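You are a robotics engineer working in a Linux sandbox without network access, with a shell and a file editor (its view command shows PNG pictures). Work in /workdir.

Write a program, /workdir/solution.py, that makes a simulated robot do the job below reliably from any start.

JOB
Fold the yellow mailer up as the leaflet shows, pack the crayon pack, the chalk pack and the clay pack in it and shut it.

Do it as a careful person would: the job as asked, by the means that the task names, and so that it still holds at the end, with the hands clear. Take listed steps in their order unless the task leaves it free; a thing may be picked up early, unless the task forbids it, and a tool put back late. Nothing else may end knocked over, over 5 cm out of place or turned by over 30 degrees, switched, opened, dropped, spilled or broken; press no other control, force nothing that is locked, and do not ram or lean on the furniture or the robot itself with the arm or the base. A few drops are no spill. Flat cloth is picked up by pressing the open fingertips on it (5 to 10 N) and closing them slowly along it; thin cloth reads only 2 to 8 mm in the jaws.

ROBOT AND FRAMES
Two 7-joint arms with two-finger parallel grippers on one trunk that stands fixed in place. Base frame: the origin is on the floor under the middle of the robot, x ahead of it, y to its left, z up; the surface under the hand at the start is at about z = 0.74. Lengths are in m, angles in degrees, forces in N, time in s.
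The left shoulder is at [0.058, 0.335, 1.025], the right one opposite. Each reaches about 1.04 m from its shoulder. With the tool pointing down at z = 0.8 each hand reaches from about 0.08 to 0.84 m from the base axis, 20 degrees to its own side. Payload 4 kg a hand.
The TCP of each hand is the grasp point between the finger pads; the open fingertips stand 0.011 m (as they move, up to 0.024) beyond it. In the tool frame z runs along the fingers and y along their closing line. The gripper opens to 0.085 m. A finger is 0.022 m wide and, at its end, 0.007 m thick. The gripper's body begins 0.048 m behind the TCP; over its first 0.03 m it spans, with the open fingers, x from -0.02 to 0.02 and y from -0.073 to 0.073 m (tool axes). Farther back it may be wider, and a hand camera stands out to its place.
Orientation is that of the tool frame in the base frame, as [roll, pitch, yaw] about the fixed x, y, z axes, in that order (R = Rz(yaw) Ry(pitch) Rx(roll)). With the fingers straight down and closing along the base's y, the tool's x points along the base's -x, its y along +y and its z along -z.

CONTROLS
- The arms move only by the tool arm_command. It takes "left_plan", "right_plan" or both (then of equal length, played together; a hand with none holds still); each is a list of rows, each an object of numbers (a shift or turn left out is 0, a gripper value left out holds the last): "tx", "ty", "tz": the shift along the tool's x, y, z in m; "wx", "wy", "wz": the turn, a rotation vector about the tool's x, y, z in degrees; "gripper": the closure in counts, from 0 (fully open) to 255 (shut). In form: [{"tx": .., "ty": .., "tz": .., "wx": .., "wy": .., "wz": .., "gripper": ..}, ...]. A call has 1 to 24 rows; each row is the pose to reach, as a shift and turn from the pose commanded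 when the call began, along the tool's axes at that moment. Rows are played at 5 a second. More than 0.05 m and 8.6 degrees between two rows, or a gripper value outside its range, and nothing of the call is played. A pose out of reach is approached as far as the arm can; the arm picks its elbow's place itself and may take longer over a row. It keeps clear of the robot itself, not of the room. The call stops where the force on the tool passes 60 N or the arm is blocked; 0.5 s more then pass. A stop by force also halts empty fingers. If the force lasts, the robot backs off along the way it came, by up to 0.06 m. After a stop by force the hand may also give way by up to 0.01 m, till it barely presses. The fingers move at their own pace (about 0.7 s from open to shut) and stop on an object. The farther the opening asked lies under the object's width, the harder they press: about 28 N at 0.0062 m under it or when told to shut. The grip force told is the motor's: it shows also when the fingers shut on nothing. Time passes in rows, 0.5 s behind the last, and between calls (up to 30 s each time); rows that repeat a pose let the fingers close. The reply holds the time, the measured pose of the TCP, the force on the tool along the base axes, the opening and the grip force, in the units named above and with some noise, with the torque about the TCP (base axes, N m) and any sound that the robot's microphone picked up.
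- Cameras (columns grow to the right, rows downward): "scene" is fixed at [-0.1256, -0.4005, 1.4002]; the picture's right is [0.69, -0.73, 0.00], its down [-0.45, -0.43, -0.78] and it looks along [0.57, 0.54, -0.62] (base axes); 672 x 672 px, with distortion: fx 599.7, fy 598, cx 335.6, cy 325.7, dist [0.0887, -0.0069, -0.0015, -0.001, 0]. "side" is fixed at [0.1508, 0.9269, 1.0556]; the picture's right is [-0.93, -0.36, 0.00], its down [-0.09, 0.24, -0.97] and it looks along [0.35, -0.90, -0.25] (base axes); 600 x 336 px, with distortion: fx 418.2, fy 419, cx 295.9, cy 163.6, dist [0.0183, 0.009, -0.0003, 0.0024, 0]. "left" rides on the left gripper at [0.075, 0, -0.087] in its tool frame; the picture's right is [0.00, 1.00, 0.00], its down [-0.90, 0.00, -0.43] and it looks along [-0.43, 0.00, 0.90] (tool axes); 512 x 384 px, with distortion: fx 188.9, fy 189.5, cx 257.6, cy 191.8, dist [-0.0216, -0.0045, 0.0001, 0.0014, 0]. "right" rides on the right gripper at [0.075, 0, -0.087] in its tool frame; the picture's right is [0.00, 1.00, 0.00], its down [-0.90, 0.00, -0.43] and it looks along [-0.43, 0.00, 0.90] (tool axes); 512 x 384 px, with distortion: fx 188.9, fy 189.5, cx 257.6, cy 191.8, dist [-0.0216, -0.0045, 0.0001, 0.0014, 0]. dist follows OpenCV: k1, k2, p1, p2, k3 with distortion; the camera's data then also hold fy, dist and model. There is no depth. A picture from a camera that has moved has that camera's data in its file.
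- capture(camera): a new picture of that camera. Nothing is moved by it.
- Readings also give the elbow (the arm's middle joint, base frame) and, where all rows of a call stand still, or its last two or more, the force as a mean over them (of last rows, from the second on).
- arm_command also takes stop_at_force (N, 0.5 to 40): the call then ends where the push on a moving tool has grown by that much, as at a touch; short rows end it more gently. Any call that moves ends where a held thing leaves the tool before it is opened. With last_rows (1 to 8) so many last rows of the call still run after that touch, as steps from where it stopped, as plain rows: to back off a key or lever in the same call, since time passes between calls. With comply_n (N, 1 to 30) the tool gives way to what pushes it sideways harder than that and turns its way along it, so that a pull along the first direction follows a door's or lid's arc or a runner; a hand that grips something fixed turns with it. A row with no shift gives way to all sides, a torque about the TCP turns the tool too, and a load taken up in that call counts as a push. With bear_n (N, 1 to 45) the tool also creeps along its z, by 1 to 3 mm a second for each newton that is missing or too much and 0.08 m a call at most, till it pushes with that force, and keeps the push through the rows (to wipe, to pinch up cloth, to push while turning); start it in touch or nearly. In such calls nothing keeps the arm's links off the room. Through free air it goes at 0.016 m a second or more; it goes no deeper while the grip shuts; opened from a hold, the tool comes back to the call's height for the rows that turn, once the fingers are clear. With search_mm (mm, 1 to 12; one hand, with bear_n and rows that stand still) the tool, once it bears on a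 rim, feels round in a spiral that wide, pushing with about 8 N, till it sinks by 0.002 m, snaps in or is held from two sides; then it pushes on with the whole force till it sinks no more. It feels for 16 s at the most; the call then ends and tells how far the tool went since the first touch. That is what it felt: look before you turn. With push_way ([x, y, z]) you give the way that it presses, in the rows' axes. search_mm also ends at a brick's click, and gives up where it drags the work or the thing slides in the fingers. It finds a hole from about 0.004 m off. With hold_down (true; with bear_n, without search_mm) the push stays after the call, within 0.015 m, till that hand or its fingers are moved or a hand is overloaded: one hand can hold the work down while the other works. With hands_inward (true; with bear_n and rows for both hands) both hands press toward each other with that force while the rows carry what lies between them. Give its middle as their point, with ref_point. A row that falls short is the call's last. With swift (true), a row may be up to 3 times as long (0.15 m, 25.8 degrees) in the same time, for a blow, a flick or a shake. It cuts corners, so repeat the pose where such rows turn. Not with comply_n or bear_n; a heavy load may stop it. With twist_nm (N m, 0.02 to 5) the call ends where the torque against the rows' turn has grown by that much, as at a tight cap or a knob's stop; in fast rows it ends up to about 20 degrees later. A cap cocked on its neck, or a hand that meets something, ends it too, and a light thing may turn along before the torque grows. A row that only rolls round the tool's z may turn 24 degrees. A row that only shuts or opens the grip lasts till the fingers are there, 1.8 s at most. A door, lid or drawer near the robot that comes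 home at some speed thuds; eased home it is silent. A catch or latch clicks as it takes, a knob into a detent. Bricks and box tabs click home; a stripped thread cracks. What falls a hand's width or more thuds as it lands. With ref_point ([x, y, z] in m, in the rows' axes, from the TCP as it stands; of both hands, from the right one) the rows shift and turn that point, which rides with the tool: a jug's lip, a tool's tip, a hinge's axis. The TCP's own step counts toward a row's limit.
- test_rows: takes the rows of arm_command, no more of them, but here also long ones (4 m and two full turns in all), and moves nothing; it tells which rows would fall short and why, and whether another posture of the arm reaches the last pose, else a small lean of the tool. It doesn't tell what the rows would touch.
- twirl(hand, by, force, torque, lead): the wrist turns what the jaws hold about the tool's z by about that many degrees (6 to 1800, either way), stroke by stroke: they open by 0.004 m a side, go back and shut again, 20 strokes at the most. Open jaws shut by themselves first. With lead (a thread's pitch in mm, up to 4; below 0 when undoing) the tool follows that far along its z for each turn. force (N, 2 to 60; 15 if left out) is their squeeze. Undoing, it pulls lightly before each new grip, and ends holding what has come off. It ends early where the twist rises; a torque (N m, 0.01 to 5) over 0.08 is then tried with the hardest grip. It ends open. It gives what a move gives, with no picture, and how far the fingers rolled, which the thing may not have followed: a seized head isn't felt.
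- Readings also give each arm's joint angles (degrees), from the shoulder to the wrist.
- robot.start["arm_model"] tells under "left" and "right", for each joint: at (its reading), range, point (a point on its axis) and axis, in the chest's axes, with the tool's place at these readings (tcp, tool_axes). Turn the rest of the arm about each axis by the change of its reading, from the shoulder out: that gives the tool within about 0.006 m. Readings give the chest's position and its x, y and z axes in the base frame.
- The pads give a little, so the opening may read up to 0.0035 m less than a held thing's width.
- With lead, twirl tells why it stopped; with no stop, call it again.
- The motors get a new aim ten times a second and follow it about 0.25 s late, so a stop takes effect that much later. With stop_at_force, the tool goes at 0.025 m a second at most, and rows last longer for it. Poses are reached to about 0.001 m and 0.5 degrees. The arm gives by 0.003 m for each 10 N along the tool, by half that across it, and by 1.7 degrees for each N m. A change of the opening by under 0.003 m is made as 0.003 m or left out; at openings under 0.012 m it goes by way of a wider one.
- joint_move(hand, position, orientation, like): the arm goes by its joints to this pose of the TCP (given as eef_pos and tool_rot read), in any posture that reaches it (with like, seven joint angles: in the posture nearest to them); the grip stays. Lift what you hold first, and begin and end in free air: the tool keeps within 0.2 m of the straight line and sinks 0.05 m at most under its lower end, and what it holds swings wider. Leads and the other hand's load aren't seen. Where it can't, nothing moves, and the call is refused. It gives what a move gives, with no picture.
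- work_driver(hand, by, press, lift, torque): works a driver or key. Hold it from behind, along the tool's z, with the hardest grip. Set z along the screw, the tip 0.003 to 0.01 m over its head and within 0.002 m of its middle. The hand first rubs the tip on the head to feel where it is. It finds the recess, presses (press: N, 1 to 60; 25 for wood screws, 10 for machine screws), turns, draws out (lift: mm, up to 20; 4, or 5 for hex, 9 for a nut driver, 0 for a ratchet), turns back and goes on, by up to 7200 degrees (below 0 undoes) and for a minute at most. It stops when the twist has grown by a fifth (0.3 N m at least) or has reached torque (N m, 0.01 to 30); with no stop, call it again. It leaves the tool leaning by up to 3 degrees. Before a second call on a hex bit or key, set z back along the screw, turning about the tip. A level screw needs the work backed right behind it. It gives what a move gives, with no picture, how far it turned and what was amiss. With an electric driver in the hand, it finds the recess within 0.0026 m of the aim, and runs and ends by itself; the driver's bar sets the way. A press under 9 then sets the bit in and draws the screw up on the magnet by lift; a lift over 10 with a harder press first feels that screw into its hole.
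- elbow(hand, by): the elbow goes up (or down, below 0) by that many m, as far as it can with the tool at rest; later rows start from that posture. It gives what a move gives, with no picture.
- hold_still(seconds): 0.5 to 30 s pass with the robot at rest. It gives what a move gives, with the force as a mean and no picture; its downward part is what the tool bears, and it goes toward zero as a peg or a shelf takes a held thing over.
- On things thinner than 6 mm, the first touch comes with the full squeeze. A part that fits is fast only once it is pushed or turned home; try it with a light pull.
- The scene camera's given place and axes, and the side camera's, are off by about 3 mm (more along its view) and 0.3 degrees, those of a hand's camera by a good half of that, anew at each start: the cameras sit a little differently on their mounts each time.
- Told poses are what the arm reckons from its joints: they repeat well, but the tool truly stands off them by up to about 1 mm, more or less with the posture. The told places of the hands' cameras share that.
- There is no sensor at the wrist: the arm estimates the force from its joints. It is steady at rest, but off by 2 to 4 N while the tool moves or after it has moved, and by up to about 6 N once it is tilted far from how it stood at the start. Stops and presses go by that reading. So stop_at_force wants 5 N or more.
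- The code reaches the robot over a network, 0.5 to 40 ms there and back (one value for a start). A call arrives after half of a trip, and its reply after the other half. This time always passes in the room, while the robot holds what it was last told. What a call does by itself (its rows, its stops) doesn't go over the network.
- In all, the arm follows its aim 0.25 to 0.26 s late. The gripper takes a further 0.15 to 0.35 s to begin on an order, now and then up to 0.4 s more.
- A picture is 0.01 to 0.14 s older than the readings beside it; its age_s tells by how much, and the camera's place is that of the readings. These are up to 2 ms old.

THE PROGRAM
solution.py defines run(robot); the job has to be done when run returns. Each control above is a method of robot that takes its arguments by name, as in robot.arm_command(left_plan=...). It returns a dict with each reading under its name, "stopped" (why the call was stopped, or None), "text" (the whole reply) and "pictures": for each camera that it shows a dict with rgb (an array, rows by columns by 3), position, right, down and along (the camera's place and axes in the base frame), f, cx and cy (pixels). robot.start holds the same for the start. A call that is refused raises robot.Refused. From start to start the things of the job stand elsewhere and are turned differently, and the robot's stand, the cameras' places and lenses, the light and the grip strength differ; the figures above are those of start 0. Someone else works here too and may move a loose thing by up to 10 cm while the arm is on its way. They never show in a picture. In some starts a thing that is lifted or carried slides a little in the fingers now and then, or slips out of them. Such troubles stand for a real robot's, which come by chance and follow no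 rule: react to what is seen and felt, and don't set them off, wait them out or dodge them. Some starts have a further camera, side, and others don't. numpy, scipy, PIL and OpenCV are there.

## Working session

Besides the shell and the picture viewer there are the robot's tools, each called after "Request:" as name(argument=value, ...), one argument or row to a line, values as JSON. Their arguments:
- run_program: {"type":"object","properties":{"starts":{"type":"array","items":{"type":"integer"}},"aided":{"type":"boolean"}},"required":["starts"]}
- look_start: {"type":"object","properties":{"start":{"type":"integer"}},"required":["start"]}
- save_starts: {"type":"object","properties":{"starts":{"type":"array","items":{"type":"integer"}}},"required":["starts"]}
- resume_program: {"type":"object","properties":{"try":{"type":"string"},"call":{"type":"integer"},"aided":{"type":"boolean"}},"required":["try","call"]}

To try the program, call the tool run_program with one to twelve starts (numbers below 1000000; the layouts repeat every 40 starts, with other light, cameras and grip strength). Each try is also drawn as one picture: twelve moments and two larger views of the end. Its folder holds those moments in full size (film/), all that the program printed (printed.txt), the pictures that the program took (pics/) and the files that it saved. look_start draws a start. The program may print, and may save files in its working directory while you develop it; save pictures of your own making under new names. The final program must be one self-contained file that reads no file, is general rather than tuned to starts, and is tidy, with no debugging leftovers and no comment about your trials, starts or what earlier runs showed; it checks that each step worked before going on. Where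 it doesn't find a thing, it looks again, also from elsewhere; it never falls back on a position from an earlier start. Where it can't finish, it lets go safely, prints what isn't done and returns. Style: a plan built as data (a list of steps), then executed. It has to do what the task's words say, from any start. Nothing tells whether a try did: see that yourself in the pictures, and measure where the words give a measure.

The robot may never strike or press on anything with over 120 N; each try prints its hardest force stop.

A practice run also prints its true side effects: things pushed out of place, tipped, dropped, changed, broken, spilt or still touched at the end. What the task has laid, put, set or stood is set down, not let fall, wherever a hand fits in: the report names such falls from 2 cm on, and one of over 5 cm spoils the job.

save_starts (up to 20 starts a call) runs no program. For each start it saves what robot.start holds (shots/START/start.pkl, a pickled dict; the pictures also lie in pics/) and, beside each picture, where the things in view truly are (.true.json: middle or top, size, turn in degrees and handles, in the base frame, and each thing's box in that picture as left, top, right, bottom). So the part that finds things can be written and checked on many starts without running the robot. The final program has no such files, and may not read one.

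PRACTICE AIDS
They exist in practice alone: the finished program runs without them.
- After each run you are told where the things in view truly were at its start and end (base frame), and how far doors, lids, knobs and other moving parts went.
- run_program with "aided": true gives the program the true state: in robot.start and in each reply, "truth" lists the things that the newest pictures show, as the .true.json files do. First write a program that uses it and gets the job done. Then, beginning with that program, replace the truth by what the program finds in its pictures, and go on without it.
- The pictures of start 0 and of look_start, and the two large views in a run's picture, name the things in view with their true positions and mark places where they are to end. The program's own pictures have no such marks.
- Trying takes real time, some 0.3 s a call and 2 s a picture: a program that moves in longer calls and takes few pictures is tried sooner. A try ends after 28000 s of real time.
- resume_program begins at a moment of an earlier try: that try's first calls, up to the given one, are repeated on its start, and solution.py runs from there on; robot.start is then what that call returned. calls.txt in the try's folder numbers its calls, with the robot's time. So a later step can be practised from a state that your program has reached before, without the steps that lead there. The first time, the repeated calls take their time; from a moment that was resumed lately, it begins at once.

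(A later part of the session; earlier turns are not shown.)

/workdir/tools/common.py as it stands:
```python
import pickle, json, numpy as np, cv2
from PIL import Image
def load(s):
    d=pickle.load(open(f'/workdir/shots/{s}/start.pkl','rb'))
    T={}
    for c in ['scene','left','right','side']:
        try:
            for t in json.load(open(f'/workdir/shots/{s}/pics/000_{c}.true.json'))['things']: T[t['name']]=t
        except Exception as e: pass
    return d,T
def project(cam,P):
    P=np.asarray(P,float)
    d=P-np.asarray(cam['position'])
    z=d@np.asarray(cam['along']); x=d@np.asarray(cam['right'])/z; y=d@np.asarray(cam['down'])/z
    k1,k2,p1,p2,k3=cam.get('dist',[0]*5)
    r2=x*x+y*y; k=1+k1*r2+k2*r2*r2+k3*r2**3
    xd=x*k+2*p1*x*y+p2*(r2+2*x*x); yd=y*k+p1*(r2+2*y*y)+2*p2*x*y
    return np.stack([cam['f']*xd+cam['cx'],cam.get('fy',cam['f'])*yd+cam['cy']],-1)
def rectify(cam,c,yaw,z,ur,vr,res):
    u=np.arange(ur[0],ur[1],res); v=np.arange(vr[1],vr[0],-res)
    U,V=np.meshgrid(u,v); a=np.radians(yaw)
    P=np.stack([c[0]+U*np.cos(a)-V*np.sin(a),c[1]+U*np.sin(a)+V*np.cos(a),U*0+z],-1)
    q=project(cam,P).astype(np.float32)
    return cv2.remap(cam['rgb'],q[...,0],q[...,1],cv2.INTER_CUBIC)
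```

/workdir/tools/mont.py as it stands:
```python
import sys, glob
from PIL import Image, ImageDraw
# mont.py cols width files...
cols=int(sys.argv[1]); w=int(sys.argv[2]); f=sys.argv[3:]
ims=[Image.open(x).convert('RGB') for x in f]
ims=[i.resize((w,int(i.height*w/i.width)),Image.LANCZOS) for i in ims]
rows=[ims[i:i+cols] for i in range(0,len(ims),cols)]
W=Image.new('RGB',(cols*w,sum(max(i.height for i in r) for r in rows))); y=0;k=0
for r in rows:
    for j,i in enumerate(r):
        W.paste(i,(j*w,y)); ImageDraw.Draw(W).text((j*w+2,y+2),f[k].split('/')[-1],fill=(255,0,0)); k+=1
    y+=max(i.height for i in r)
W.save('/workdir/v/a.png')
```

```bash
cd /workdir; cat dev/lib.py
```

```text
import time, json, pickle
import numpy as np, cv2
from scipy.spatial.transform import Rotation as Rot, Slerp
from PIL import Image
np.set_printoptions(precision=4, suppress=True, linewidth=200)
A=np.array
def unit(v): v=A(v,float); return v/np.linalg.norm(v)
def rot(axis,deg): return Rot.from_rotvec(unit(axis)*np.radians(deg)).as_matrix()
def frame(z,x):
    z=unit(z); x=A(x,float); x=unit(x-z*(x@z)); return np.stack([x,np.cross(z,x),z],1)
DOWN=np.diag([-1.,1,-1])
class Bot:
    def __init__(s,robot):
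        s.r=robot; s.last=robot.start; s.cmd={}; s.T={}; s.n=0; s.shown={}
        for h in ('left','right'): s.sync(h)
        s.absorb(robot.start)
    def absorb(s,rep):
        s.last={**s.last,**rep}
        tr=rep.get('truth')
        if tr:
            for t in (tr['things'] if isinstance(tr,dict) else tr): s.T[t['name']]=t
            s.fresh=[t['name'] for t in (tr['things'] if isinstance(tr,dict) else tr)]
        return rep
    def meas(s,h): return A(s.last[h+'_eef_pos'],float),Rot.from_euler('xyz',s.last[h+'_tool_rot'],degrees=True).as_matrix()
    def force(s,h): return A(s.last[h+'_ft_force'],float)
    def sync(s,h): s.cmd[h]=s.meas(h)
    def rows(s,h,poses):
        p0,R0=s.cmd[h]; out=[]
        for p,R,g in poses:
            t=R0.T@(p-p0); w=np.degrees(Rot.from_matrix(R0.T@R).as_rotvec())
            row=dict(tx=t[0],ty=t[1],tz=t[2],wx=w[0],wy=w[1],wz=w[2]); row={k:float(v) for k,v in row.items()}
            if g is not None: row['gripper']=float(g)
            out.append(row)
        return out
    def play(s,plans,**kw):
        n=max(len(v) for v in plans.values())
        plans={h:v+[v[-1]]*(n-len(v)) for h,v in plans.items()}
        for i in range(0,n,20):
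            part={h:v[i:i+20] for h,v in plans.items()}
            rep=s.absorb(s.r.arm_command(**{h+'_plan':s.rows(h,v) for h,v in part.items()},**kw))
            for h,v in part.items(): s.cmd[h]=v[-1][:2]
            for h in part:
                if np.linalg.norm(s.meas(h)[0]-s.cmd[h][0])>0.015+0.0008*np.linalg.norm(s.force(h)) and not rep['stopped']:
                    raise RuntimeError('short '+h+' '+' | '.join(l for l in rep['text'].split('\n') if not l.startswith(('left_e','right_e','chest','left_ft','right_ft'))))
            if rep['stopped']:
                print('STOP',rep['stopped'])
                for h in part: s.sync(h)
                break
        return rep
    def dense(s,h,way,step=0.04,turn=8.):
        p0,R0=s.cmd[h]; out=[]
        for w in way:
            p,R=A(w[0],float),w[1]; g=w[2] if len(w)>2 else None
            rv=Rot.from_matrix(R0.T@R).as_rotvec()
            n=max(1,int(np.ceil(max(np.linalg.norm(p-p0)/step,np.degrees(np.linalg.norm(rv))/turn)-1e-6)))
            for k in range(1,n+1): out.append((p0+(p-p0)*k/n,R0@Rot.from_rotvec(rv*k/n).as_matrix(),g))
            p0,R0=p,R
        return out
    def go(s,h,*way,step=0.04,turn=8.,**kw): return s.play({h:s.dense(h,way,step,turn)},**kw)
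    def go2(s,L,R,step=0.04,turn=8.,**kw): return s.play({'left':s.dense('left',L,step,turn),'right':s.dense('right',R,step,turn)},**kw)
    def cap(s,c):
        return s.absorb(s.r.capture(camera=c))['pictures'][c]
    def show(s,tag,h=None):
        for k in ([h] if h else ['left','right']):
            p,R=s.meas(k); print(f"[{s.last['time']:.1f}] {tag} {k}: p",p,'err',(p-s.cmd[k][0])*1000,'F',s.force(k),'open',s.last[k+'_opening'],'q',s.last[k+'_joint angles'])
    def angles(s,tag="",skip=getattr(np,"SKIP",())):
        m=s.T['yellow mailer']
        print(f"[{s.last['time']:.1f}] {tag}",m['centre'],m['yaw'],m['tilt'],{k[14:]:t['now'] for k,t in s.T.items() if 'now' in t and k in s.fresh and abs(t['now']-s.shown.get(k,0))>1.5}); s.shown.update({k:t['now'] for k,t in s.T.items() if 'now' in t and k in s.fresh and abs(t['now']-s.shown.get(k,0))>1.5})
    def box(s):
        m=s.T['yellow mailer']; return A([m['centre'][0],m['centre'][1],0.74]),rot([0,0,1],m['yaw'])
def support(R,d,half=(11,7)):
    """offset (mm) from the tip's middle to the tip's farthest point along d"""
    d=A(d,float); o=np.zeros(3)
    for k in (0,1):
        c=R[:,k]@d
        if abs(c)>1e-3: o+=np.sign(c)*half[k]*R[:,k]
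    return o
class Loc:
    def __init__(s,o,B): s.o=o; s.B=B
    def tip(s,p,R,g=None,reach=24): return (s.o+s.B@(A(p,float)-R[:,2]*reach)/1000,s.B@R,g)
    def low(s,p,R,g=None):
        p=A(p,float); return s.tip(p-[0,0,support(R,[0,0,-1])[2]],R,g)
def lean(u=0,v=0,spin=0):
    """local tool frame: wrist leans toward +u by u deg and toward +v by v deg; spin 0: camera toward -v; spin 90: camera toward +u"""
    return rot([0,1,0],u)@rot([1,0,0],-v)@rot([0,0,1],spin)@frame([0,0,-1],[0,-1,0])
def brief(b,L,h,tag):
    p,R=b.meas(h); t=L.B.T@(p+R[:,2]*0.024-L.o)*1000
    print(f"[{b.last['time']:.1f}] {tag} {h[0]} tip",t.round(1),'err',(L.B.T@(p-b.cmd[h][0])*1000).round(1),'F',(L.B.T@b.force(h)).round(1))
def where(b):
    """box frame from the truth, refined over the pivots that are fixed to the floor"""
    m=b.T['yellow mailer']; P=[[0,0]]; Q=[m['centre'][:2]]
    K={'back wall':(0,49),'front wall':(0,-49),'right outer wall':(93.4,0),'left outer wall':(-93.4,0)}
    for k,p in K.items():
        if 'yellow mailer '+k in b.fresh: P.append(p); Q.append(b.T['yellow mailer '+k]['pivot'][:2])
    P=A(P)/1000; Q=A(Q); B=rot([0,0,1],m['yaw'])
    c=(Q-P@B[:2,:2].T).mean(0)
    return Loc(A([c[0],c[1],0.74]),B)
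def press(b,L,h,u,v,R,force=35,z0=40):
    b.go(h,L.low([u,v,z0],R,255),L.low([u,v,10],R))
    b.go(h,*[L.low([u,v,2.7-force/3.1],R)]*2,step=0.005); brief(b,L,h,'hold')
def corner(L,p,R,d,g=None):
    """pose with the tip's edge that faces d at p"""
    return L.tip(A(p,float)-11*np.sign(R[:,0]@d)*R[:,0],R,g)
def give(R,F): return R@(A([.72,.72,.31])*(R.T@A(F,float)))
def hold(b,L,h,u,v,R,force=40,z0=40,pre=(0,0)):
    """press on the card at (u,v) with a straight-down force"""
    want=A([pre[0],pre[1],-force],float); p=A([u,v,3.5])
    b.go(h,L.low([u,v,z0],R,255),L.low(p+[0,0,4],R))
    f0=L.B.T@b.force(h); off=give(R,want)
    b.go(h,L.low(p,R),L.low(p+off,R),L.low(p+off,R),step=0.008)
    miss=want+(L.B.T@b.force(h)-f0)
    if np.linalg.norm(miss)>5: off=off+give(R,miss); b.go(h,*[L.low(p+off,R)]*2)
    brief(b,L,h,'hold'); b.back=getattr(b,'back',{}); b.back[h]=[L.low(p,R),L.low(p+[0,0,8],R)]
def snap(b,tag='',**k):
    if hasattr(type(b.r),'snap'): b.r.snap(tag,**k)
U_,V_,Z_=np.eye(3)
def nose(L,p,R,d,g=None):
    """pose with the corner of the shut fingertips that leads along d at p"""
    return L.tip(A(p,float)-support(R,d),R,g)
def tipat(b,L,h):
    p,R=b.meas(h); return L.B.T@(p+R[:,2]*0.024-L.o)*1000
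def arc(hinge,out,th,r):
    t=np.radians(th); return A(hinge,float)+r*(np.cos(t)*A(out,float)+np.sin(t)*Z_)
def edge_lift(b,L,h,o,hinge,out,r,spot,Rh,N=22,to=42):
    """hand o holds the card down at spot; hand h lifts a flat flap by friction on its edge; True if the finger kept it"""
    out=A(out,float); R=lean(); half=11 if out[1] else 7; H=A(hinge,float)
    def e(th): return arc([0,0,0],out,th,1)
    def tip(p): return L.tip(p+half*out,R,255)
    def both(a,c,**k): return b.go2(*((a,c) if h=='left' else (c,a)),**k)
    p=H+r*out
    both([tip(p+8*out+60*Z_)],[L.low([*spot,60],Rh,255)])
    b.go(h,tip(p+8*out+10*Z_)); hold(b,L,o,*spot,Rh,min(48,2.1*N),z0=10); f0=L.B.T@b.force(h); held=b.cmd[o]
    brace=(held[0]+L.B@give(Rh,0.45*N*out)/1000,held[1])
    def felt(th): return (L.B.T@b.force(h)-f0)@e(th)
    down=(3+6*max(0,out[1]))*Z_
    b.go(h,tip(p+8*out-1.5*Z_),tip(p-2*Z_),step=0.006)
    p=p+give(R,-N*out)-down
    b.play({h:b.dense(h,[tip(p)],0.004),o:b.dense(o,[brace],0.004*0.45)}); b.go(h,tip(p)); brief(b,L,h,f'edge N {felt(0):.1f}')
    th=0; kept=True
    while th<to-3 and kept:
        step=min(6 if th<16 else 12,to-th); fix=np.clip(0.6*(N-felt(th)),-4,4)
        way=[p+r*(e(t)-e(th))+give(R,-N*(e(t)-e(th))-fix*e(t)) for t in np.linspace(th,th+step,int(np.ceil(step/3))+1)[1:]]
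        b.go(h,*map(tip,way)); p=way[-1]; q=tipat(b,L,h)-half*out-H; th=max(0,np.degrees(np.arctan2(q[2],q@out)))
        kept=felt(th)>N/3; print(f"   th {th:.1f} r {np.linalg.norm(q):.1f} N {felt(th):.1f} T {-felt(th+90):.1f}",{k[14:]:t['now'] for k,t in b.T.items() if abs(t.get('now',0))>0.5 and k in b.fresh})
    q=H+q
    b.play({h:b.dense(h,[tip(q)],0.006),o:b.dense(o,[held],0.003)})
    b.go(h,tip(q+8*out-3*Z_),tip(H+(r+14)*out+(q[2]-6)*Z_+8*Z_*(not kept)),tip(H+(r+14)*out+70*Z_),step=0.02); b.go(o,*b.back[o],L.low([*spot,60],Rh)); b.angles('released')
    return kept
```

```bash
cd /workdir; cat dev/s.py; cat v/m.py
```

```text
def front_wall(b,L):
    Rh=lean(-22,28); U=40; R=lean(20,-8)
    b.go2([L.low([12,2,60],Rh,255)],[L.low([U,-135,70],R,255)])
    hold(b,L,'left',12,2,Rh,40,z0=10,pre=(0,-4))
    def at(th,r,dz=0): return nose(L,arc([U,-49,1.4],-V_,th,r)+dz*Z_,R,V_-0.5*Z_)
    b.go('right',at(17,72,-13))
    b.go('right',*[at(t,r,dz) for t,r,dz in ((17,62,-13),(17,52,-13),(24,52,-14),(31,52,-15),(40,53,-16),(50,53,-16),(60,54,-15),(70,54,-13),(80,55,-11))],step=0.01); brief(b,L,'right','80'); b.angles()
    b.go('right',*[at(t,47) for t in (90,100,110,120,130,140,148,155,160,160)]); brief(b,L,'right',160); b.angles()
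    b.go('right',*[at(t,47) for t in range(150,55,-10)],at(60,70,30)); b.angles('released')
    b.go('left',*b.back['left'],L.low([12,2,90],Rh))
    b.go2([L.low([-40,120,120],lean())],[L.low([130,-90,130],lean(20,0)),L.low([160,0,130],lean(35,0))])
def back_wall(b,L):
    Rh=lean(35,0); Rv=lean(); U=55; d=A([0,-1,0])
    b.go('right',L.low([138,2,40],Rh)); hold(b,L,'right',138,2,Rh,35); b.cap('left'); b.angles(); L=where(b)
    def at(th,r,dz=0,dv=0,R=Rv): t=np.radians(th); return corner(L,[U,49+r*np.cos(t)+dv,r*np.sin(t)+dz],R,d)
    b.go('left',at(4.5,216,100),at(4.5,216,10)); b.go('left',at(4.5,214,-15),at(4.5,202,-15),*[at(t,201,-15) for t in (8,12,16,20)],step=0.008); brief(b,L,'left','20'); b.angles()
    b.go('left',*[at(t,201,-15) for t in np.arange(24,57,4)]); brief(b,L,'left','56'); b.angles(); snap(b)
    b.go('left',*[at(t,201,-15) for t in np.arange(50,25,-6)],at(22,215,-15),at(22,228,-15)); b.angles('released')
    b.go('left',at(21,215,-68,8.5),at(21,201,-68,8.5),step=0.015);
    b.go('left',*[at(t,201,-68+(t-21)*0.08,8.5) for t in np.linspace(21,85,15)[1:]]); brief(b,L,'left',85); b.angles(); snap(b)
    b.go('left',*[at(t,138) for t in range(85,128,7)]); b.angles()
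    Rb=lean(0,18); b.go('left',at(126,110),at(126,80,R=Rb),at(126,52,R=Rb),step=0.015); brief(b,L,'left','in'); b.angles(); snap(b)
    for t in (138,147,153):
        b.go('left',*[at(t,52,R=Rb)]*2,step=0.005); brief(b,L,'left',t); b.angles()
    snap(b)
    b.go('left',*[at(t,52,R=Rb) for t in range(145,119,-8)],at(110,70,R=Rb),*[at(t,105,R=Rb) for t in range(100,59,-8)],step=0.02); b.angles('released'); snap(b)
    b.go2([L.low([0,150,250],Rv),L.low([-160,-40,250],Rv)],b.back['right']+[L.low([170,0,120],Rv)])

TIP=A([(x,y,z) for x in (-11,11) for y,z in ((-7,0),(7,0),(-12,-6),(12,-6))],float)
def reach(R,d): return (TIP@R.T@d).max()
def ear(b,L,h,s,f,wall):
    """s: +1 right, f: +1 back"""
    w=arc([0,0,0],f*V_,wall,1); n=arc([0,0,0],f*V_,wall+90,1); H=A([s*90,f*49,1.4])
    leans=[(0,50,12),(35,48,2),(70,38,-12),(110,30,-16),(170,26,-18)] if f>0 else [(0,28,-15),(90,28,-5),(170,26,0)]
    def at(th,r=36,dz=0,more=0):
        t=np.radians(th); e=s*np.cos(t)*U_+np.sin(t)*n; d=-s*np.sin(t)*U_+np.cos(t)*n
        a,lu,lv=A(leans).T; R=lean(s*np.interp(th,a,lu),np.interp(th,a,lv),np.interp(th,[35,110],[12,0])*(s<0<f))
        p=H+15*w+r*e-d*(reach(R,d)+1.4-more); p[2]=np.interp(th,[0,90,180],[16,19,16])+dz
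        return L.tip(p,R,255)
    if f>0: b.go(h,at(-10,80,90,-12),at(-10,70,15,-14),at(-10,38,0,-14),step=0.04)
    else: b.go(h,at(-10,35,90,-48),at(-10,35,0,-44),at(-10,35,0,-12),step=0.04)
    snap(b,'',views=((-90+s*70,20),))
    for a,c in ((-20,60),(60,130),(130,180)):
        b.go(h,*[at(t,more=np.interp(t,[0,120,180],[0,2,4])) for t in np.arange(a+10,c+1,10)]); brief(b,L,h,c); b.angles(); snap(b,c,views=((-90+s*40,45),))
    b.go(h,*[at(t) for t in range(165,69,-15)],at(70,40,10,-4),at(70,70,90,-4)); b.angles('released')
def ears(b,L,first=0):
    T=lambda k: b.T['yellow mailer '+k]['now']
    for s,h,o in ((1,'right','left'),(-1,'left','right'))[first:]:
        Rh=lean(-s*6,-10); u=-s*28; L=where(b)
        b.go2(*[[L.low([u,-20,130],Rh,255)],[L.low([s*170,-70,130],lean(s*25,0),255)]][::s])
        hold(b,L,o,u,0,Rh,42,z0=60)
        ear(b,where(b),h,s,-1,T('front wall')); ear(b,where(b),h,s,1,T('back wall'))
        b.go(o,*b.back[o],L.low([u,-20,130],Rh))
def park(b,L): b.go2([L.low([-160,-40,250],lean(),255)],[L.low([160,-40,250],lean(),255)])
def drag(b,L,x,y,yaw,spots,force=14,R=lean()):
    yaw0=np.degrees(np.arctan2(L.B[1,0],L.B[0,0])); o=A([x,y,0.74]); o=L.o+1.15*(o-L.o); yaw=yaw0+1.2*(yaw-yaw0)
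    def both(M,z): return [[M.low([*p,z],R,255)] for p in spots]
    b.go2(*both(L,120)); b.go2(*both(L,10)); b.go2(*both(L,2.8-force*.31),step=0.006); brief(b,L,'left','drag'); brief(b,L,'right','drag')
    n=int(max(np.linalg.norm(o-L.o)/0.012,abs(yaw-yaw0)/4))+2; P=[[],[]]
    for k in range(1,n+1):
        M=Loc(L.o+(o-L.o)*k/n,rot(Z_,yaw0+(yaw-yaw0)*k/n))
        for q,w in zip(P,both(M,2.8-force*.31)): q+=w
    b.go2(*P); brief(b,M,'left','dragged'); brief(b,M,'right','dragged'); b.angles()
    b.go2(*both(M,10),step=0.008); b.go2(*both(M,120))
def see(b):
    for c in CAMS: b.cap(c)
    b.angles('see'); return where(b)
def lifts(b):
    for s,h,o in ((1,'right','left'),(-1,'left','right')):
        L=see(b); edge_lift(b,L,h,o,[s*156,0,0],s*U_,60.7,(s*132,0),lean(-s*30,0),16,48)
    L=see(b); edge_lift(b,L,'left','right',[-12,202.5,0],V_,54,(10,180),lean(38,0),24,46)
    front_lift(b)
def front_lift(b):
    L=see(b); b.go2([L.low([-100,100,120],lean())],[L.low([120,-40,120],lean())])
    for N in (26,28,30):
        if edge_lift(b,see(b),'right','left',[24,-49,0],-V_,58.5,(20,2),lean(-24,28),N,42): break
def grip(w): return float(np.clip(255*(1-w/85.2),0,255))
def floor_hold(b,L,s,force=36):
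    """the hand that is not on side s holds the floor"""
    o='left' if s>0 else 'right'; Rh=lean(-s*7,-10); u=-s*32
    b.go2(*[[L.low([u,-35,130],Rh,255)],[L.low([s*190,-50,150],lean(s*20,0),255)]][::s])
    hold(b,L,o,u,-14,Rh,force,z0=60)
    return lambda: b.go(o,*b.back[o],L.low([u,-35,130],Rh))
def walls_up(b,L,s,h):
    R=lean(s*20,0)
    b.go(h,L.tip([s*100,-120,110],R),L.tip([s*68,-115,38],R)); b.go(h,L.tip([s*68,-57,38],R),step=0.015); b.angles('front in')
    b.go(h,L.tip([s*68,-78,38],R),step=0.004); b.go(h,L.tip([s*68,-90,100],R),L.tip([s*190,-50,170],R)); b.angles('front')
    b.go(h,L.tip([s*215,60,170],R),L.tip([s*205,160,130],R),L.tip([s*122,160,98],R))
    b.go(h,L.tip([s*122,100,98],R),L.tip([s*122,55,108],R),step=0.02); b.angles('back in'); snap(b,'',views=((-20,20),))
    b.go(h,L.tip([s*122,100,104],R),step=0.008); b.go(h,L.tip([s*215,100,140],R),L.tip([s*215,0,150],R)); b.angles('back')
def side1(b,L,s,h):
    def pose(u,z,lam=32): return L.tip([s*u,0,z],lean(s*lam,0),255)
    def at(th,al,r,lam=32):
        R=lean(s*lam,0); d=arc([0,0,0],s*U_,al+90,1)
        return L.tip(arc(arc([s*93.4,0,1.4],s*U_,th,66),s*U_,al,r)-d*(reach(R,d)+1.4),R,255)
    V=dict(views=((-90,2),),span=240,at=(s*100,0,10),hide=('front wall',))
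    b.go(h,pose(240,60),pose(236,4.8))
    b.go(h,*[pose(*p) for p in ((222,4.8),(218,8),(214,14),(209,19),(200,21),(185,22))],at(2,81,19),step=0.012); brief(b,L,h,0); b.angles(); snap(b,0,**V)
    b.go(h,at(10,90,18),at(20,100,18),at(32,112,18),at(45,125,20),step=0.012); brief(b,L,h,45); b.angles(); snap(b,45,**V)
    b.go(h,at(60,140,22),at(75,155,24),at(90,172,26,26),step=0.012); brief(b,L,h,90); b.angles(); snap(b,90,**V)
    b.go(h,at(93,195,28,20),at(88,215,31,15),step=0.008); brief(b,L,h,220); b.angles(); snap(b,220,**V)
    b.go(h,pose(60,68,18),pose(72,85,25),pose(95,105),pose(140,120),step=0.015); b.angles('released'); snap(b,'rest',**V)
def side2(b,L,s,h):
    V=dict(views=((-90,2),),span=240,at=(s*100,0,10),hide=('front wall',))
    def pose(th,r,lam,w,back=0,gap=1.4):
        """the outer finger's pad edge on the outer wall, r from its crease"""
        R=lean(s*lam,0); t=np.radians(lam); p=arc([s*93.4,0,1.4],s*U_,th,r)+arc([0,0,0],s*U_,th-90,gap)
        return L.tip(p+w/2*A([-s*np.cos(t),0,np.sin(t)])-back*R[:,2],R,grip(w),-33+np.sqrt(57.5**2-(w/2-5.7)**2))
    b.go(h,pose(30,58,55,52,60)); snap(b,'in',**V); b.go(h,pose(30,56,55,52),step=0.015); brief(b,L,h,30); b.angles(); snap(b,30,**V)
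    b.go(h,pose(50,52,48,52),pose(70,50,38,52),step=0.012); brief(b,L,h,70); b.angles(); snap(b,70,**V)
    b.go(h,pose(88,46,26,48),step=0.012); brief(b,L,h,90); b.angles(); snap(b,90,**V)
    b.go(h,pose(90,34,12,38),pose(90,24,0,28),step=0.008); brief(b,L,h,'down'); b.angles(); snap(b,'down',**V)
    b.go(h,pose(90,24,0,18),pose(90,24,0,18),pose(90,24,0,18)); b.angles(); snap(b,18,**V)
    p=pose(90,24,0,9); r=b.go(h,*[(p[0],p[1],255)]*5); brief(b,L,h,'shut'); b.angles(); snap(b,'shut',**V); print(b.last[h+'_opening'],told(r))
    return pose
def seat(b,L,s,h,VB=-36):
    o='left' if s>0 else 'right'; R=lean(-s*52,-10)
    V=dict(views=((-90,2),(-90+s*80,25)),span=300,at=(s*60,0,30))
    b.go(o,L.low([-s*32,-14,12],lean(-s*7,-10)),L.tip([-s*32,-25,70],lean(-s*25,-10)),L.tip([s*0,VB,92],R),L.tip([s*100,VB,86],R)); snap(b,'',**V)
    p=b.cmd[h]; b.go(h,*[(p[0],p[1],grip(13))]*3); b.angles('eased'); print(b.last[h+'_opening'])
    for z in (72,66,60,54,48):
        r=b.go(o,L.tip([s*100,VB,z],R),step=0.004); brief(b,L,o,z); b.angles(); print(told(r))
    snap(b,'',**V)
    r=b.go(h,*[(p[0],p[1],255)]*4); b.angles('shut'); print(b.last[h+'_opening'],told(r))
    r=b.go(h,*[(p[0],p[1],grip(28))]*4); b.angles('open'); print(b.last[h+'_opening'],told(r))
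    r=b.go(o,L.tip([s*100,VB,86],R),step=0.008); b.angles('top free'); print(told(r))
def told(r): return [l for l in r['text'].split('\n') if not l.startswith(('left','right','chest','time'))]
def sides(b):
    for s,h in ((1,'right'),(-1,'left')):
        L=see(b); off=floor_hold(b,L,s)
        if s>0: walls_up(b,L,s,h)
        side(b,where(b),s,h); off()
CAMS=('scene',)
CAMS=('scene','right')
def run(robot):
    b=Bot(robot); L=see(b); p,R=b.cmd['left']; b.go('left',(p+[0,0,0.025],R),step=0.008); b.sync('left')
    h='left'; s=-1; R=lean(-20,0)
    def go(*pts,tag='',**k):
        r=b.go(h,*[L.tip(p,R) for p in pts],**k); brief(b,L,h,tag); b.angles(); print(told(r) or '',end='')
    go([-40,-25,110],[-40,-110,110],[-20,-100,42])
    go([-20,-72,42]); go([-20,-60,42],step=0.004,tag='front'); go([-20,-56,42],step=0.004,tag='front')
    go([-20,-85,42],[-40,-100,110],[-200,-50,150],[-205,160,130],[-112,150,88])
    go([-112,90,88]); go([-112,62,90],step=0.005,tag='back'); go([-112,54,90],step=0.004,tag='back')
    go([-112,110,90],[-205,110,140],[-200,-30,150],[-40,-25,130])
    R=lean(-52,-10); go([0,-36,95],[100,-36,86])
    for z in (68,62,56,50): go([100,-36,z],step=0.004,tag=z)
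    p=b.cmd['right']; go([100,-36,86],step=0.008)
    r=b.go('right',*[(p[0],p[1],grip(28))]*4); b.angles('open'); print(told(r)); see(b)
```

```bash
cd /workdir; cat tools/sim.py; cat tools/go.sh tools/mk.sh tools/p.sh; ls start0/pics runs/032_start34 runs/032_start34/pics | head -60
```

```text
"""own surrogate of the job: python3 tools/sim.py START [file] ; robot.snap(tag) draws into v/s.png"""
import sys,os; sys.path.insert(0,'/workdir/tools')
from common import *
for f in ('lib','kin','shape','blank'): exec(open(f'/workdir/dev/{f}.py').read())
import mujoco as mj
from scipy.spatial import ConvexHull
PAN=panels(); TY={'front wall':.35,'back wall':.37,'lid':.32,'tuck flap':.30,'ear':.11,'wing':.17,'outer wall':.2,'wall top':.175,'inner wall':.16}
WR=0.095
def fmt(a): return ' '.join('%.6g'%x for x in np.ravel(a))
def quat(R): q=Rot.from_matrix(R).as_quat(); return [q[3],*q[:3]]
def links(half):
    reach=-33+np.sqrt(57.5**2-(half-5.7)**2); out=[]
    for s in (1,-1):
        for a,b in ((A([half+25,reach-50]),A([58+half*0.22,-66-half*0.45])),(A([half+7.5,reach-44]),A([13,-77]))):
            d=b-a; out.append((A([0,s*(a[0]+b[0])/2,(a[1]+b[1])/2]),rot([1,0,0],np.degrees(np.arctan2(-s*d[0],d[1])))))
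    return reach,out
def build(box,packs,mu):
    ms=[]; 
    def body(n):
        par,p,w,o=PAN[n]; v=A([(x,y,z) for x,y in o for z in (-1.4,1.4)])/1000; ms.append(f'<mesh name="{n}" vertex="{fmt(v)}"/>')
        s=f'<body name="{n}"'+(f' pos="{box[0]} {box[1]} 0.7414" quat="{fmt(quat(rot([0,0,1],box[2])))}"><freejoint name="box"/>' if par is None else f'><joint name="{n}" pos="{p[0]/1000} {p[1]/1000} 0" axis="{w[1]} {-w[0]} 0" range="-34 178" armature="2e-5" damping="0.002" frictionloss="0.001" solreffriction="0.004 1" solimpfriction="0.99 0.99 0.001" solreflimit="0.004 1"/>')
        s+=f'<geom name="{n}" type="mesh" mesh="{n}" density="170" rgba="0.9 0.75 0.15 1"/>'
        return s+''.join(body(k) for k in PAN if PAN[k][0]==n)+'</body>'
    B=body('floor'); H=''; act=''
    for s in (1,-1): ms.append(f'<mesh name="wedge{s}" vertex="{fmt(A([(x,s*y,z) for x in (-10.5,10.5) for y,z in ((6,-4),(13,-6),(31,-49),(19,-56),(6,-37))])/1000)}"/>')
    for i,h in enumerate(('left','right')):
        bit=2<<i; C=f'contype="{bit}" conaffinity="{7-bit}" rgba="{0.35+0.2*(1-i)} 0.35 {0.35+0.2*i} 1" mass="0.001" friction="{mu} 0.005 0.0001"'
        def g(n,c,hs,t='box',R=np.eye(3)): return f'<geom name="{h[0]}:{n}" type="{t}" pos="{fmt(A(c)/1000)}" size="{fmt(A(hs)/1000)}" quat="{fmt(quat(R))}" {C}/>'
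        H+=f'<body name="{h}" gravcomp="1"><inertial pos="0 0 0" mass="2" diaginertia="0.02 0.02 0.02"/>'
        for k,a in enumerate(np.eye(3)): H+=f'<joint name="{h}t{k}" type="slide" axis="{fmt(a)}"/>'; act+=f'<position joint="{h}t{k}" kp="3200" kv="130"/>'
        for k,a in enumerate(np.eye(3)): H+=f'<joint name="{h}r{k}" axis="{fmt(a)}"/>'; act+=f'<position joint="{h}r{k}" kp="33.7" kv="1.4"/>'
        H+=f'<body name="{h}tcp" pos="0 0 {-WR}" quat="{fmt(quat(DOWN))}" gravcomp="1">'
        H+=g('body',(0,0,-100),(38,24),'cylinder')+g('wrist',(0,0,-190),(42,70),'cylinder')+g('palm',(0,0,-64),(20,30,15))+g('block',(-48,0,-98),(12,16,18))+g('cam',(78,0,-100),(17,14,17))+g('camarm',(50,0,-115),(16,8,8))+g('module',(58,0,-150),(24,46,14))
        for k,(c,R) in enumerate(links(0)[1]): H+=g(f'link{k}',c,(13.5,6,32) if k%2==0 else (19.5,7,31),R=R)
        for s in (1,-1):
            H+=g(f'knuckle{s}',(0,s*45,-80),(12,17,9))
            H+=f'<body name="{h}f{s}" gravcomp="1"><inertial pos="0 0 0" mass="0.1" diaginertia="1e-4 1e-4 1e-4"/><joint name="{h}y{s}" type="slide" axis="0 {s} 0" range="0 0.0426" damping="150" solreflimit="0.004 1"/><joint name="{h}z{s}" type="slide" axis="0 0 1"/>'+g(f'pad{s}',(0,s*3.5,-18.5),(11,3.5,18.5))+f'<geom name="{h[0]}:wedge{s}" type="mesh" mesh="wedge{s}" {C}/></body>'
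            act+=f'<position joint="{h}y{s}" kp="20000" forcerange="-30 30"/><position joint="{h}z{s}" kp="50000" kv="100"/>'
        H+='</body></body>'
    P=''.join(f'<body name="{n}" pos="{c[0]} {c[1]} 0.7535" quat="{fmt(quat(rot([0,0,1],y)))}"><freejoint/><geom name="{n}" type="box" size="0.039 0.021 0.0085" mass="0.04" rgba="{col} 1"/></body><geom type="box" pos="{c[0]} {c[1]} 0.7425" size="0.05 0.05 0.0025" rgba=".9 .9 .9 1"/>' for (n,c,y),col in zip(packs,('0.8 0.1 0.1','0.1 0.2 0.8','0.1 0.6 0.2')))
    eq=''.join(f'<joint joint1="{h}y1" joint2="{h}y-1" solref="0.004 1"/>' for h in ('left','right'))
    eq+=''.join(f'<connect name="{h}lock" body1="{h} inner wall" body2="floor" anchor="{s*0.2167} 0 0" active="false" solref="0.004 1"/>' for h,s in (('left',-1),('right',1)))
    ex=''.join(f'<exclude body1="{h} outer wall" body2="{h} inner wall"/><exclude body1="floor" body2="{h} inner wall"/>' for h in ('left','right'))+'<exclude body1="front wall" body2="right outer wall"/><exclude body1="front wall" body2="left outer wall"/>'
    return f'<mujoco><option timestep="0.001" integrator="implicitfast" cone="elliptic" impratio="30" noslip_iterations="2"><flag midphase="disable"/></option><default><geom friction="0.4 0.005 0.0001" solref="0.003 1" solimp="0.99 0.999 0.0005"/></default><asset>{"".join(ms)}</asset><worldbody><geom name="table" type="plane" pos="0 0 0.74" size="2 2 1"/>{B}{H}{P}</worldbody><equality>{eq}</equality><contact>{ex}</contact><actuator>{act}</actuator></mujoco>'
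class Sim:
    class Refused(Exception): pass
    def __init__(s,n,box=None,fold={},keep=0.515,mu=0.55,stiff=1.,err=(0,0,0),talk=True):
        s.start,T=load(n); s.arm={h:Arm(s.start,h) for h in ('left','right')}; s.q={h:a.q0 for h,a in s.arm.items()}; s.keep=keep; s.err=err; s.talk=talk
        m=T['yellow mailer']; packs=[(k,T[k]['centre'],T[k]['yaw']) for k in ('crayon pack','chalk pack','clay pack')]
        s.m=m=mj.MjModel.from_xml_string(build(box or (*m['centre'][:2],m['yaw']),packs,mu)); s.d=d=mj.MjData(m)
        s.names=[k for k in PAN if k!='floor']; s.j=A([m.joint(k).id for k in s.names]); s.qa=m.jnt_qposadr[s.j]; s.da=m.jnt_dofadr[s.j]
        s.ty=stiff*A([next(v for k,v in TY.items() if n.endswith(k)) for n in s.names]); m.dof_frictionloss[s.da]=0.02*s.ty
        s.set=A([next((v for k,v in fold.items() if n.endswith(k)),0.) for n in s.names],float); d.qpos[s.qa]=np.radians(s.set)
        s.pose={h:a.fk(a.q0)[:2] for h,a in s.arm.items()}; s.half={h:42.6 for h in s.arm}; s.aim=dict(s.half); s.eul={h:np.zeros(3) for h in s.arm}
        s.hq={h:m.joint(h+'t0').qposadr[0] for h in s.arm}; s.lk={h:[m.geom(f'{h[0]}:link{k}').id for k in range(4)] for h in s.arm}
        for i,h in enumerate(s.arm):
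            d.ctrl[10*i:10*i+6]=d.qpos[s.hq[h]:s.hq[h]+6]=s.joints(h,*s.pose[h]); d.qpos[s.hq[h]+6:s.hq[h]+10]=[.0426,.011,.0426,.011]
        s.shown={h:-1 for h in s.arm}; s.n=0; s.pics=[]; s.touch={}; s.lock={}; s.hard=0; s.notes=[]
        for k in range(20): s.tick()
        s.start={**s.start,**s.rep()}
    def joints(s,h,p,R):
        e=Rot.from_matrix(R@DOWN.T).as_euler('XYZ'); e[2]+=2*np.pi*np.round((s.eul[h][2]-e[2])/2/np.pi); s.eul[h]=e
        return np.r_[p-R[:,2]*WR,e]
    def tick(s):
        m,d=s.m,s.d; th=np.degrees(d.qpos[s.qa]); c=1/s.keep-1
        for sg in (1,-1):
            x=sg*(th-s.set)-(13+c*np.abs(s.set)); over=x>0
            if over.any(): s.set[over]+=sg*x[over]*s.keep
        fr=s.ty*np.minimum(0.12,0.02+np.abs(s.set)/400); m.dof_frictionloss[s.da]=fr; m.jnt_stiffness[s.j]=(s.ty-fr)/np.radians(13+c*np.abs(s.set)); m.qpos_spring[s.qa]=np.radians(s.set)
        for i,h in enumerate(s.arm):
            s.half[h]+=np.clip(s.aim[h]-s.half[h],-0.6,0.6); real=float(np.clip(d.qpos[s.hq[h]+6]*1000,0,42.6))
            if abs(real-s.shown[h])>0.05:
                reach,L=links(real); s.shown[h]=real; d.ctrl[10*i+7]=d.ctrl[10*i+9]=reach/1000
                for g,(p,R) in zip(s.lk[h],L): m.geom_pos[g]=p/1000; m.geom_quat[g]=quat(R)
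            d.ctrl[10*i+6]=d.ctrl[10*i+8]=s.half[h]/1000
            if h not in s.lock:
                sg=1 if h=='right' else -1; b=d.body(h+' inner wall'); f=d.body('floor')
                p=f.xmat.reshape(3,3).T@(b.xpos+b.xmat.reshape(3,3)@[sg*.2167,0,0]-f.xpos)
                if abs(p[0]*sg-0.0867)<0.002 and p[2]<0.004:
                    e=m.equality(h+'lock'); e.data[3:6]=[sg*.0867,0,.0016]; d.eq_active[e.id]=1; s.lock[h]=1; s.say('CLICK',h)
        mj.mj_step(m,d,10)
    def say(s,*a):
        s.notes.append(a)
        if s.talk: print('   ##',*a)
    def force(s,h):
        i=0 if h=='left' else 10; return -s.d.actuator_force[i:i+3].copy()
    def contacts(s):
        f=np.zeros(6)
        for k,c in enumerate(s.d.contact):
            a,b=sorted((s.m.geom(c.geom[0]).name,s.m.geom(c.geom[1]).name),key=lambda n:n[1:2]!=':')
            if a[1:2]==':':
                mj.mj_contactForce(s.m,s.d,k,f); key=a.rstrip('-10123')+'>'+b
                if f[0]>0.15: s.touch[key]=max(s.touch.get(key,0),f[0])
    def truth(s):
        d=s.d; out=[]; f=d.body('floor'); R=f.xmat.reshape(3,3)
        def thing(n,b,e=(0,0,0)): R=b.xmat.reshape(3,3); return dict(name=n,centre=(b.xpos+[e[0]/1000,e[1]/1000,0]).round(4).tolist(),yaw=round(float(np.degrees(np.arctan2(R[1,0],R[0,0])))+e[2],1),tilt=round(float(np.degrees(np.arccos(min(1,R[2,2])))),1))
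        out.append(thing('yellow mailer',f,s.err)); Re=rot([0,0,1],s.err[2])@R
        for n,a in zip(s.names,s.qa): out.append(dict(name='yellow mailer '+n,now=round(float(np.degrees(d.qpos[a])),1),pivot=(A(out[0]['centre'])+Re@A([*PAN[n][1],0])/1000).tolist()))
        return out+[thing(n,d.body(n)) for n in ('crayon pack','chalk pack','clay pack')]
    def rep(s,stopped=None):
        r=dict(time=s.d.time,stopped=stopped,text='',pictures=s.start['pictures'],truth=s.truth())
        for h in s.arm:
            b=s.d.body(h+'tcp'); r.update({h+'_eef_pos':b.xpos.copy(),h+'_tool_rot':Rot.from_matrix(b.xmat.reshape(3,3)).as_euler('xyz',degrees=True),h+'_ft_force':s.force(h),h+'_ft_torque':[0,0,0],h+'_opening':2*s.d.qpos[s.hq[h]+6],h+'_joint angles':np.degrees(s.q[h]).round(1)})
        return r
    def arm_command(s,left_plan=None,right_plan=None,stop_at_force=None,**kw):
        s.n+=1; plans={h:p for h,p in (('left',left_plan),('right',right_plan)) if p}; base=dict(s.pose); msg=set(); s.touch={}; stopped=None; f0={h:s.force(h) for h in plans}; arms=1e9
        for i in range(len(next(iter(plans.values())))):
            J={}; n=20
            for h,pl in plans.items():
                r=pl[i]; p0,R0=base[h]; p=p0+R0@A([r.get(k,0) for k in('tx','ty','tz')]); R=R0@Rot.from_rotvec(np.radians([r.get(k,0) for k in('wx','wy','wz')])).as_matrix()
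                step=np.linalg.norm(p-s.pose[h][0]); w=logR(s.pose[h][1].T@R)
                if step>0.0501 or np.degrees(np.linalg.norm(w))>(24 if np.hypot(w[0],w[1])<1e-3 else 8.61): raise s.Refused('row too long')
                if stop_at_force: n=max(n,int(step/0.025*100))
                s.q[h],e=s.arm[h].ik(p,R,s.q[h],push=0.15); s.pose[h]=(p,R)
                if 'gripper' in r: s.aim[h]=42.6*(1-r['gripper']/255)-(2 if r['gripper']>=255 else 0)
                mg=np.degrees(np.minimum(s.q[h]-s.arm[h].lo,s.arm[h].hi-s.q[h]))
                if e>1e-3: msg.add(f'{h} UNREACHABLE j{mg.argmin()+1}')
                elif mg.min()<4: msg.add(f'{h} near limit j{mg.argmin()+1}')
                k=0 if h=='left' else 10; J[h]=(k,s.d.ctrl[k:k+6].copy(),s.joints(h,p,R))
            segs=[np.vstack([np.linspace(P[a],P[b],8) for a,b in ((1,3),(3,5),(5,6))]) for P in (s.arm[h].fk(s.q[h])[2] for h in s.arm)]
            arms=min(arms,np.linalg.norm(segs[0][:,None]-segs[1],axis=2).min()*1000-95)
            for t in range(1,n+1):
                for k,a,b in J.values(): s.d.ctrl[k:k+6]=a+(b-a)*t/n
                s.tick()
                if t%5==0:
                    s.contacts()
                    for h in plans:
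                        F=s.force(h); s.hard=max(s.hard,np.linalg.norm(F))
                        if np.linalg.norm(F)>60 or (stop_at_force and np.linalg.norm(F-f0[h])>stop_at_force): stopped=h+' force'
                if stopped: break
            if stopped:
                for h,(k,a,b) in J.items():
                    s.d.ctrl[k:k+6]=s.d.qpos[s.hq[h]:s.hq[h]+6]; B=s.d.body(h+'tcp'); s.pose[h]=(B.xpos.copy(),B.xmat.reshape(3,3).copy())
                break
        for t in range(30): s.tick()
        s.contacts()
        if arms<10: msg.add('arms %.0f'%arms)
        odd={k:round(float(v),1) for k,v in s.touch.items() if not(':pad>' in k and k[6:8] not in('l:','r:'))}
        if msg or odd: s.say('call',s.n,sorted(msg),odd)
        return s.rep(stopped)
    def capture(s,camera): s.n+=1; return s.rep()
    def hold_still(s,seconds):
        for t in range(int(seconds*100)): s.tick()
        return s.rep()
    def snap(s,tag='',views=((-60,30),),size=300,span=400,at=(0,0,0),hide=()):
        m,d=s.m,s.d; f=d.body('floor'); yaw=np.degrees(np.arctan2(f.xmat[3],f.xmat[0])); F=[]
        for g in range(1,m.ngeom):
            z=m.geom_size[g]
            if m.geom(g).name in hide: continue
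            if m.geom_type[g]==mj.mjtGeom.mjGEOM_MESH: i=m.geom_dataid[g]; V=m.mesh_vert[m.mesh_vertadr[i]:m.mesh_vertadr[i]+m.mesh_vertnum[i]].astype(float)
            elif m.geom_type[g]==mj.mjtGeom.mjGEOM_BOX: V=A([(a,b,c) for a in(-1,1) for b in(-1,1) for c in(-1,1)])*z
            else: V=A([(z[0]*np.cos(t),z[0]*np.sin(t),c*z[1]) for t in np.arange(12)*np.pi/6 for c in(-1,1)])
            V=V@d.geom_xmat[g].reshape(3,3).T+d.geom_xpos[g]; Hh=ConvexHull(V); F+=[(V[t],e[:3],m.geom_rgba[g,:3],g) for t,e in zip(Hh.simplices,Hh.equations)]
        for az,el in views:
            a,e=np.radians([az+yaw,el]); w=A([np.cos(a)*np.cos(e),np.sin(a)*np.cos(e),np.sin(e)]); r=A([-np.sin(a),np.cos(a),0]); M=A([r,-np.cross(w,r),w])*size/span*1000
            im=np.full((size,size,3),235,np.uint8); Z=np.full((size,size),-1e9); I=np.zeros((size,size),int); c=f.xpos+[0,0,0.06]+f.xmat.reshape(3,3)@A(at)/1000
            for V,n,col,g in F:
                if n@w<0.02: continue
                P=(V-c)@M.T+[size/2,size/2,0]; lo=np.clip(np.floor(P[:,:2].min(0)).astype(int),0,size); hi=np.clip(np.ceil(P[:,:2].max(0)).astype(int)+1,0,size)
                if (hi<=lo).any(): continue
                k=np.zeros((hi-lo)[::-1],np.uint8); cv2.fillConvexPoly(k,((P[:,:2]-lo)*16).astype(np.int32),1,shift=4); nn=M@n; Y,X=np.mgrid[lo[1]:hi[1],lo[0]:hi[0]]
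                z=np.clip(P[0,2]-(nn[0]*(X-P[0,0])+nn[1]*(Y-P[0,1]))/nn[2],P[:,2].min(),P[:,2].max()); sl=np.s_[lo[1]:hi[1],lo[0]:hi[0]]; k=(k>0)&(z>Z[sl])
                Z[sl][k]=z[k]; I[sl][k]=g; im[sl][k]=np.clip(col*255*(0.7+0.3*n@unit(w+[0,0,1]+0.6*r)),0,255)
            E=(I!=np.roll(I,1,0))|(I!=np.roll(I,1,1)); im[E]=im[E]//2; cv2.putText(im,str(tag),(3,13),0,0.45,(200,0,0)); s.pics.append(im)
    def save(s,cols=5):
        if s.pics:
            P=s.pics+[s.pics[0]*0]*(-len(s.pics)%cols); Image.fromarray(np.vstack([np.hstack(P[i:i+cols]) for i in range(0,len(P),cols)])).save('/workdir/v/s.png')
if __name__=='__main__':
    ns={}; exec(open(sys.argv[2] if len(sys.argv)>2 else '/workdir/solution.py').read(),ns); t=time.time()
    f=Sim(int(sys.argv[1]),**ns.get('SIM',{}))
    try: ns['run'](f)
    finally: f.save(); print('sim',f.n,'calls',round(f.d.time),'s; real',round(time.time()-t),'hardest',round(f.hard))
#!/bin/bash
# usage: tools/go.sh START [lines]  : surrogate run of dev/lib.py+dev/s.py+v/m.py
cd /workdir; cat dev/lib.py dev/s.py v/m.py > v/t.py
python3 tools/sim.py $1 v/t.py 2>&1 | sed -e "s/'//g" -e 's/left /l./g;s/right /r./g;s/ wall//g;s/ flap//g;s/lid wing/wing/g;s/, 0.74[0-9]*\]/]/' | grep -v "${SKIP:- tip }" | cut -c1-200 | head -${2:-40}
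cd /workdir; cat dev/lib.py dev/s.py v/m.py > solution.py; python3 -m py_compile solution.py
#!/bin/bash
# tools/p.sh [pattern-to-drop] [tail]: compact view of the last run's print
cd /workdir; d=$(ls -td runs/*/ | head -1); sed -e "s/'//g" -e 's/left /l./g;s/right /r./g;s/ wall//g;s/ flap//g;s/lid wing/wing/g;s/, 0.74[0-9]*\]/]/' $d/printed.txt | grep -v "${1:-^   th\| tip }" | cut -c1-190 | tail -${2:-60}
runs/032_start34:
calls.txt
film
film.png
pics
printed.txt
solution.py

runs/032_start34/pics:
251_scene.json
251_scene.png
252_right.json
252_right.png
271_scene.json
271_scene.png
272_right.json
272_right.png

start0/pics:
000_left.json
000_left.png
000_right.json
000_right.png
000_scene.json
000_scene.png
000_side.json
000_side.png
```

View /workdir/start0/pics/000_scene.png

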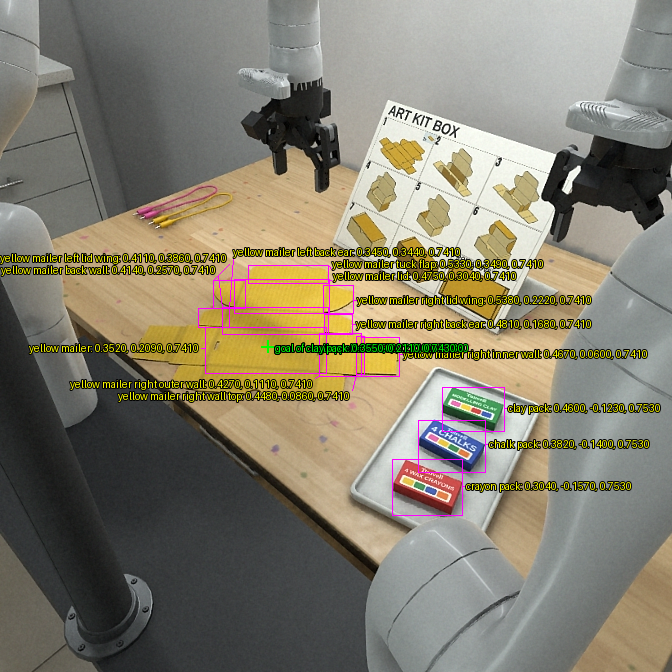

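```bash
cd /workdir; tools/p.sh 'xxxx' 40; python3 tools/mont.py 2 600 runs/032_start34/pics/251_right.png runs/032_start34/pics/271_scene.png; python3 - <<'E'
import json
d=json.load(open('shots/34/pics/000_scene.true.json'))
t=d['things'] if isinstance(d,dict) else d
for x in t:
    if 'right' in x['name'] or x['name']=='yellow mailer': print(x)
print({k:v for k,v in d.items() if k!='things'} if isinstance(d,dict) else '')
E
```

```text
[284.6] see [0.429, 0.22] -95.0 0 {r.wall top: 59.6, r.inner: 120.0, r.outer: 90.3, r.back ear: 89.8, r.front ear: 89.8, front: 71.2, l.front ear: 90.8, l.back ear: 90.3, back: 74.0}
[288.4]  l tip [-19.6 -99.4  41.7] err [ 0.4  0.7 -0.3] F [-0.2 -0.1  0.5]
[288.4]  [0.429, 0.22] -95.0 0 {}
[289.2]  l tip [-20.9 -73.5  41.4] err [-0.8 -1.3 -0.6] F [-3.4 -4.7  0.9]
[289.2]  [0.435, 0.218] -96.0 0 {}
[290.3] front l tip [-21.4 -64.3  41.2] err [-1.3 -4.  -0.8] F [ -3.4 -10.1  -0.2]
[290.3]  [0.443, 0.216] -99.0 0 {}
[291.1] front l tip [-21.7 -60.6  41.1] err [-1.7 -4.2 -0.9] F [ -5.5 -11.6  -0.4]
[291.1]  [0.446, 0.214] -100.0 0 {}
[295.1]  l tip [-111.7  151.3   87.5] err [ 0.4  1.3 -0.5] F [-1.5  0.2  0.3]
[295.1]  [0.429, 0.22] -95.0 0 {r.wall top: 57.9}
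[296.1]  l tip [-111.9   90.5   87.8] err [ 0.2  0.5 -0.2] F [-0.6 -0.8  0.2]
[296.1]  [0.428, 0.22] -95.0 0 {lid: 3.1, l.wing: 4.6}
[297.8] back l tip [-112.5   63.8   89.3] err [-0.5  1.8 -0.7] F [-2.   1.8 -1. ]
[297.8]  [0.426, 0.22] -93.0 0 {lid: 13.1, l.wing: 16.1}
[298.8] back l tip [-112.6   55.7   89.6] err [-0.6  1.7 -0.4] F [-1.9  3.  -0.4]
[298.8]  [0.423, 0.221] -92.0 0 {back: 75.6, l.wing: 25.5}
[302.1]  l tip [-40.3 -23.8 129.7] err [-0.2  1.3 -0.3] F [-2.5  0.3 -0.5]
[302.1]  [0.429, 0.22] -95.0 0 {lid: 1.0, l.wing: 8.6, tuck: 19.2}
[304.2]  l tip [ 99.7 -35.3  86.2] err [-0.4  0.8  0.1] F [-1.8 -1.3 -0.5]
[304.2]  [0.429, 0.219] -95.0 0 {}
[305.8] 68 l tip [100.2 -34.8  71.2] err [0.1 1.2 3. ] F [-1.  -1.5  9.3]
[305.8]  [0.429, 0.22] -95.0 0 {}
[306.7] 62 l tip [100.6 -34.8  71.2] err [0.4 1.1 8.9] F [-3.  -1.7 25.3]
[306.7]  [0.429, 0.22] -95.0 0 {}
[307.6] 56 l tip [101.  -34.7  71.1] err [ 0.7  1.2 14.7] F [-6.2 -2.9 40.2]
[307.6]  [0.429, 0.22] -95.0 0 {}
[308.6] 50 l tip [101.6 -34.7  71.2] err [ 1.2  1.1 20.6] F [-8.1 -4.1 53.9]
[308.6]  [0.429, 0.219] -95.0 1 {}
[310.3]  l tip [ 99.7 -35.6  86.3] err [-0.3  0.5  0.2] F [-2.1 -0.8 -0.2]
[310.3]  [0.429, 0.22] -95.0 0 {}
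[312.0] open [0.428, 0.212] -95.0 0 {r.wall top: 49.5, r.inner: 103.2, r.outer: 88.6}
[]
[312.0] see [0.428, 0.212] -95.0 0 {}
{'name': 'yellow mailer', 'centre': [0.352, 0.158, 0.741], 'size': [0.186, 0.098, 0.003], 'yaw': -92.0, 'tilt': 0, 'foot_top_z': [0.74, 0.743], 'box': [297, 358, 406, 472]}
{'name': 'yellow mailer right lid wing', 'centre': [0.503, 0.049, 0.741], 'handles': [[0.512, 0.028, 0.741]], 'moves': 'turns', 'axis': [-1.0, 0.04, 0.0], 'pivot': [0.503, 0.07, 0.741], 'now': 0.0, 'shut_open': [90.0, 0.0], 'box': [255, 324, 306, 353]}
{'name': 'yellow mailer right back ear', 'centre': [0.425, 0.044, 0.741], 'handles': [[0.42, 0.028, 0.741]], 'moves': 'turns', 'axis': [-1.0, 0.04, 0.0], 'pivot': [0.428, 0.065, 0.741], 'now': 0.0, 'shut_open': [90.0, 0.0], 'box': [309, 335, 350, 359]}
{'time_s': 0.0}Traceback (most recent call last):
  File "/workdir/tools/mont.py", line 5, in <module>
    ims=[Image.open(x).convert('RGB') for x in f]
         ~~~~~~~~~~^^^
    fp = builtins.open(filename, "rb")
FileNotFoundError: [Errno 2] No such file or directory: 'runs/032_start34/pics/251_right.png'
```

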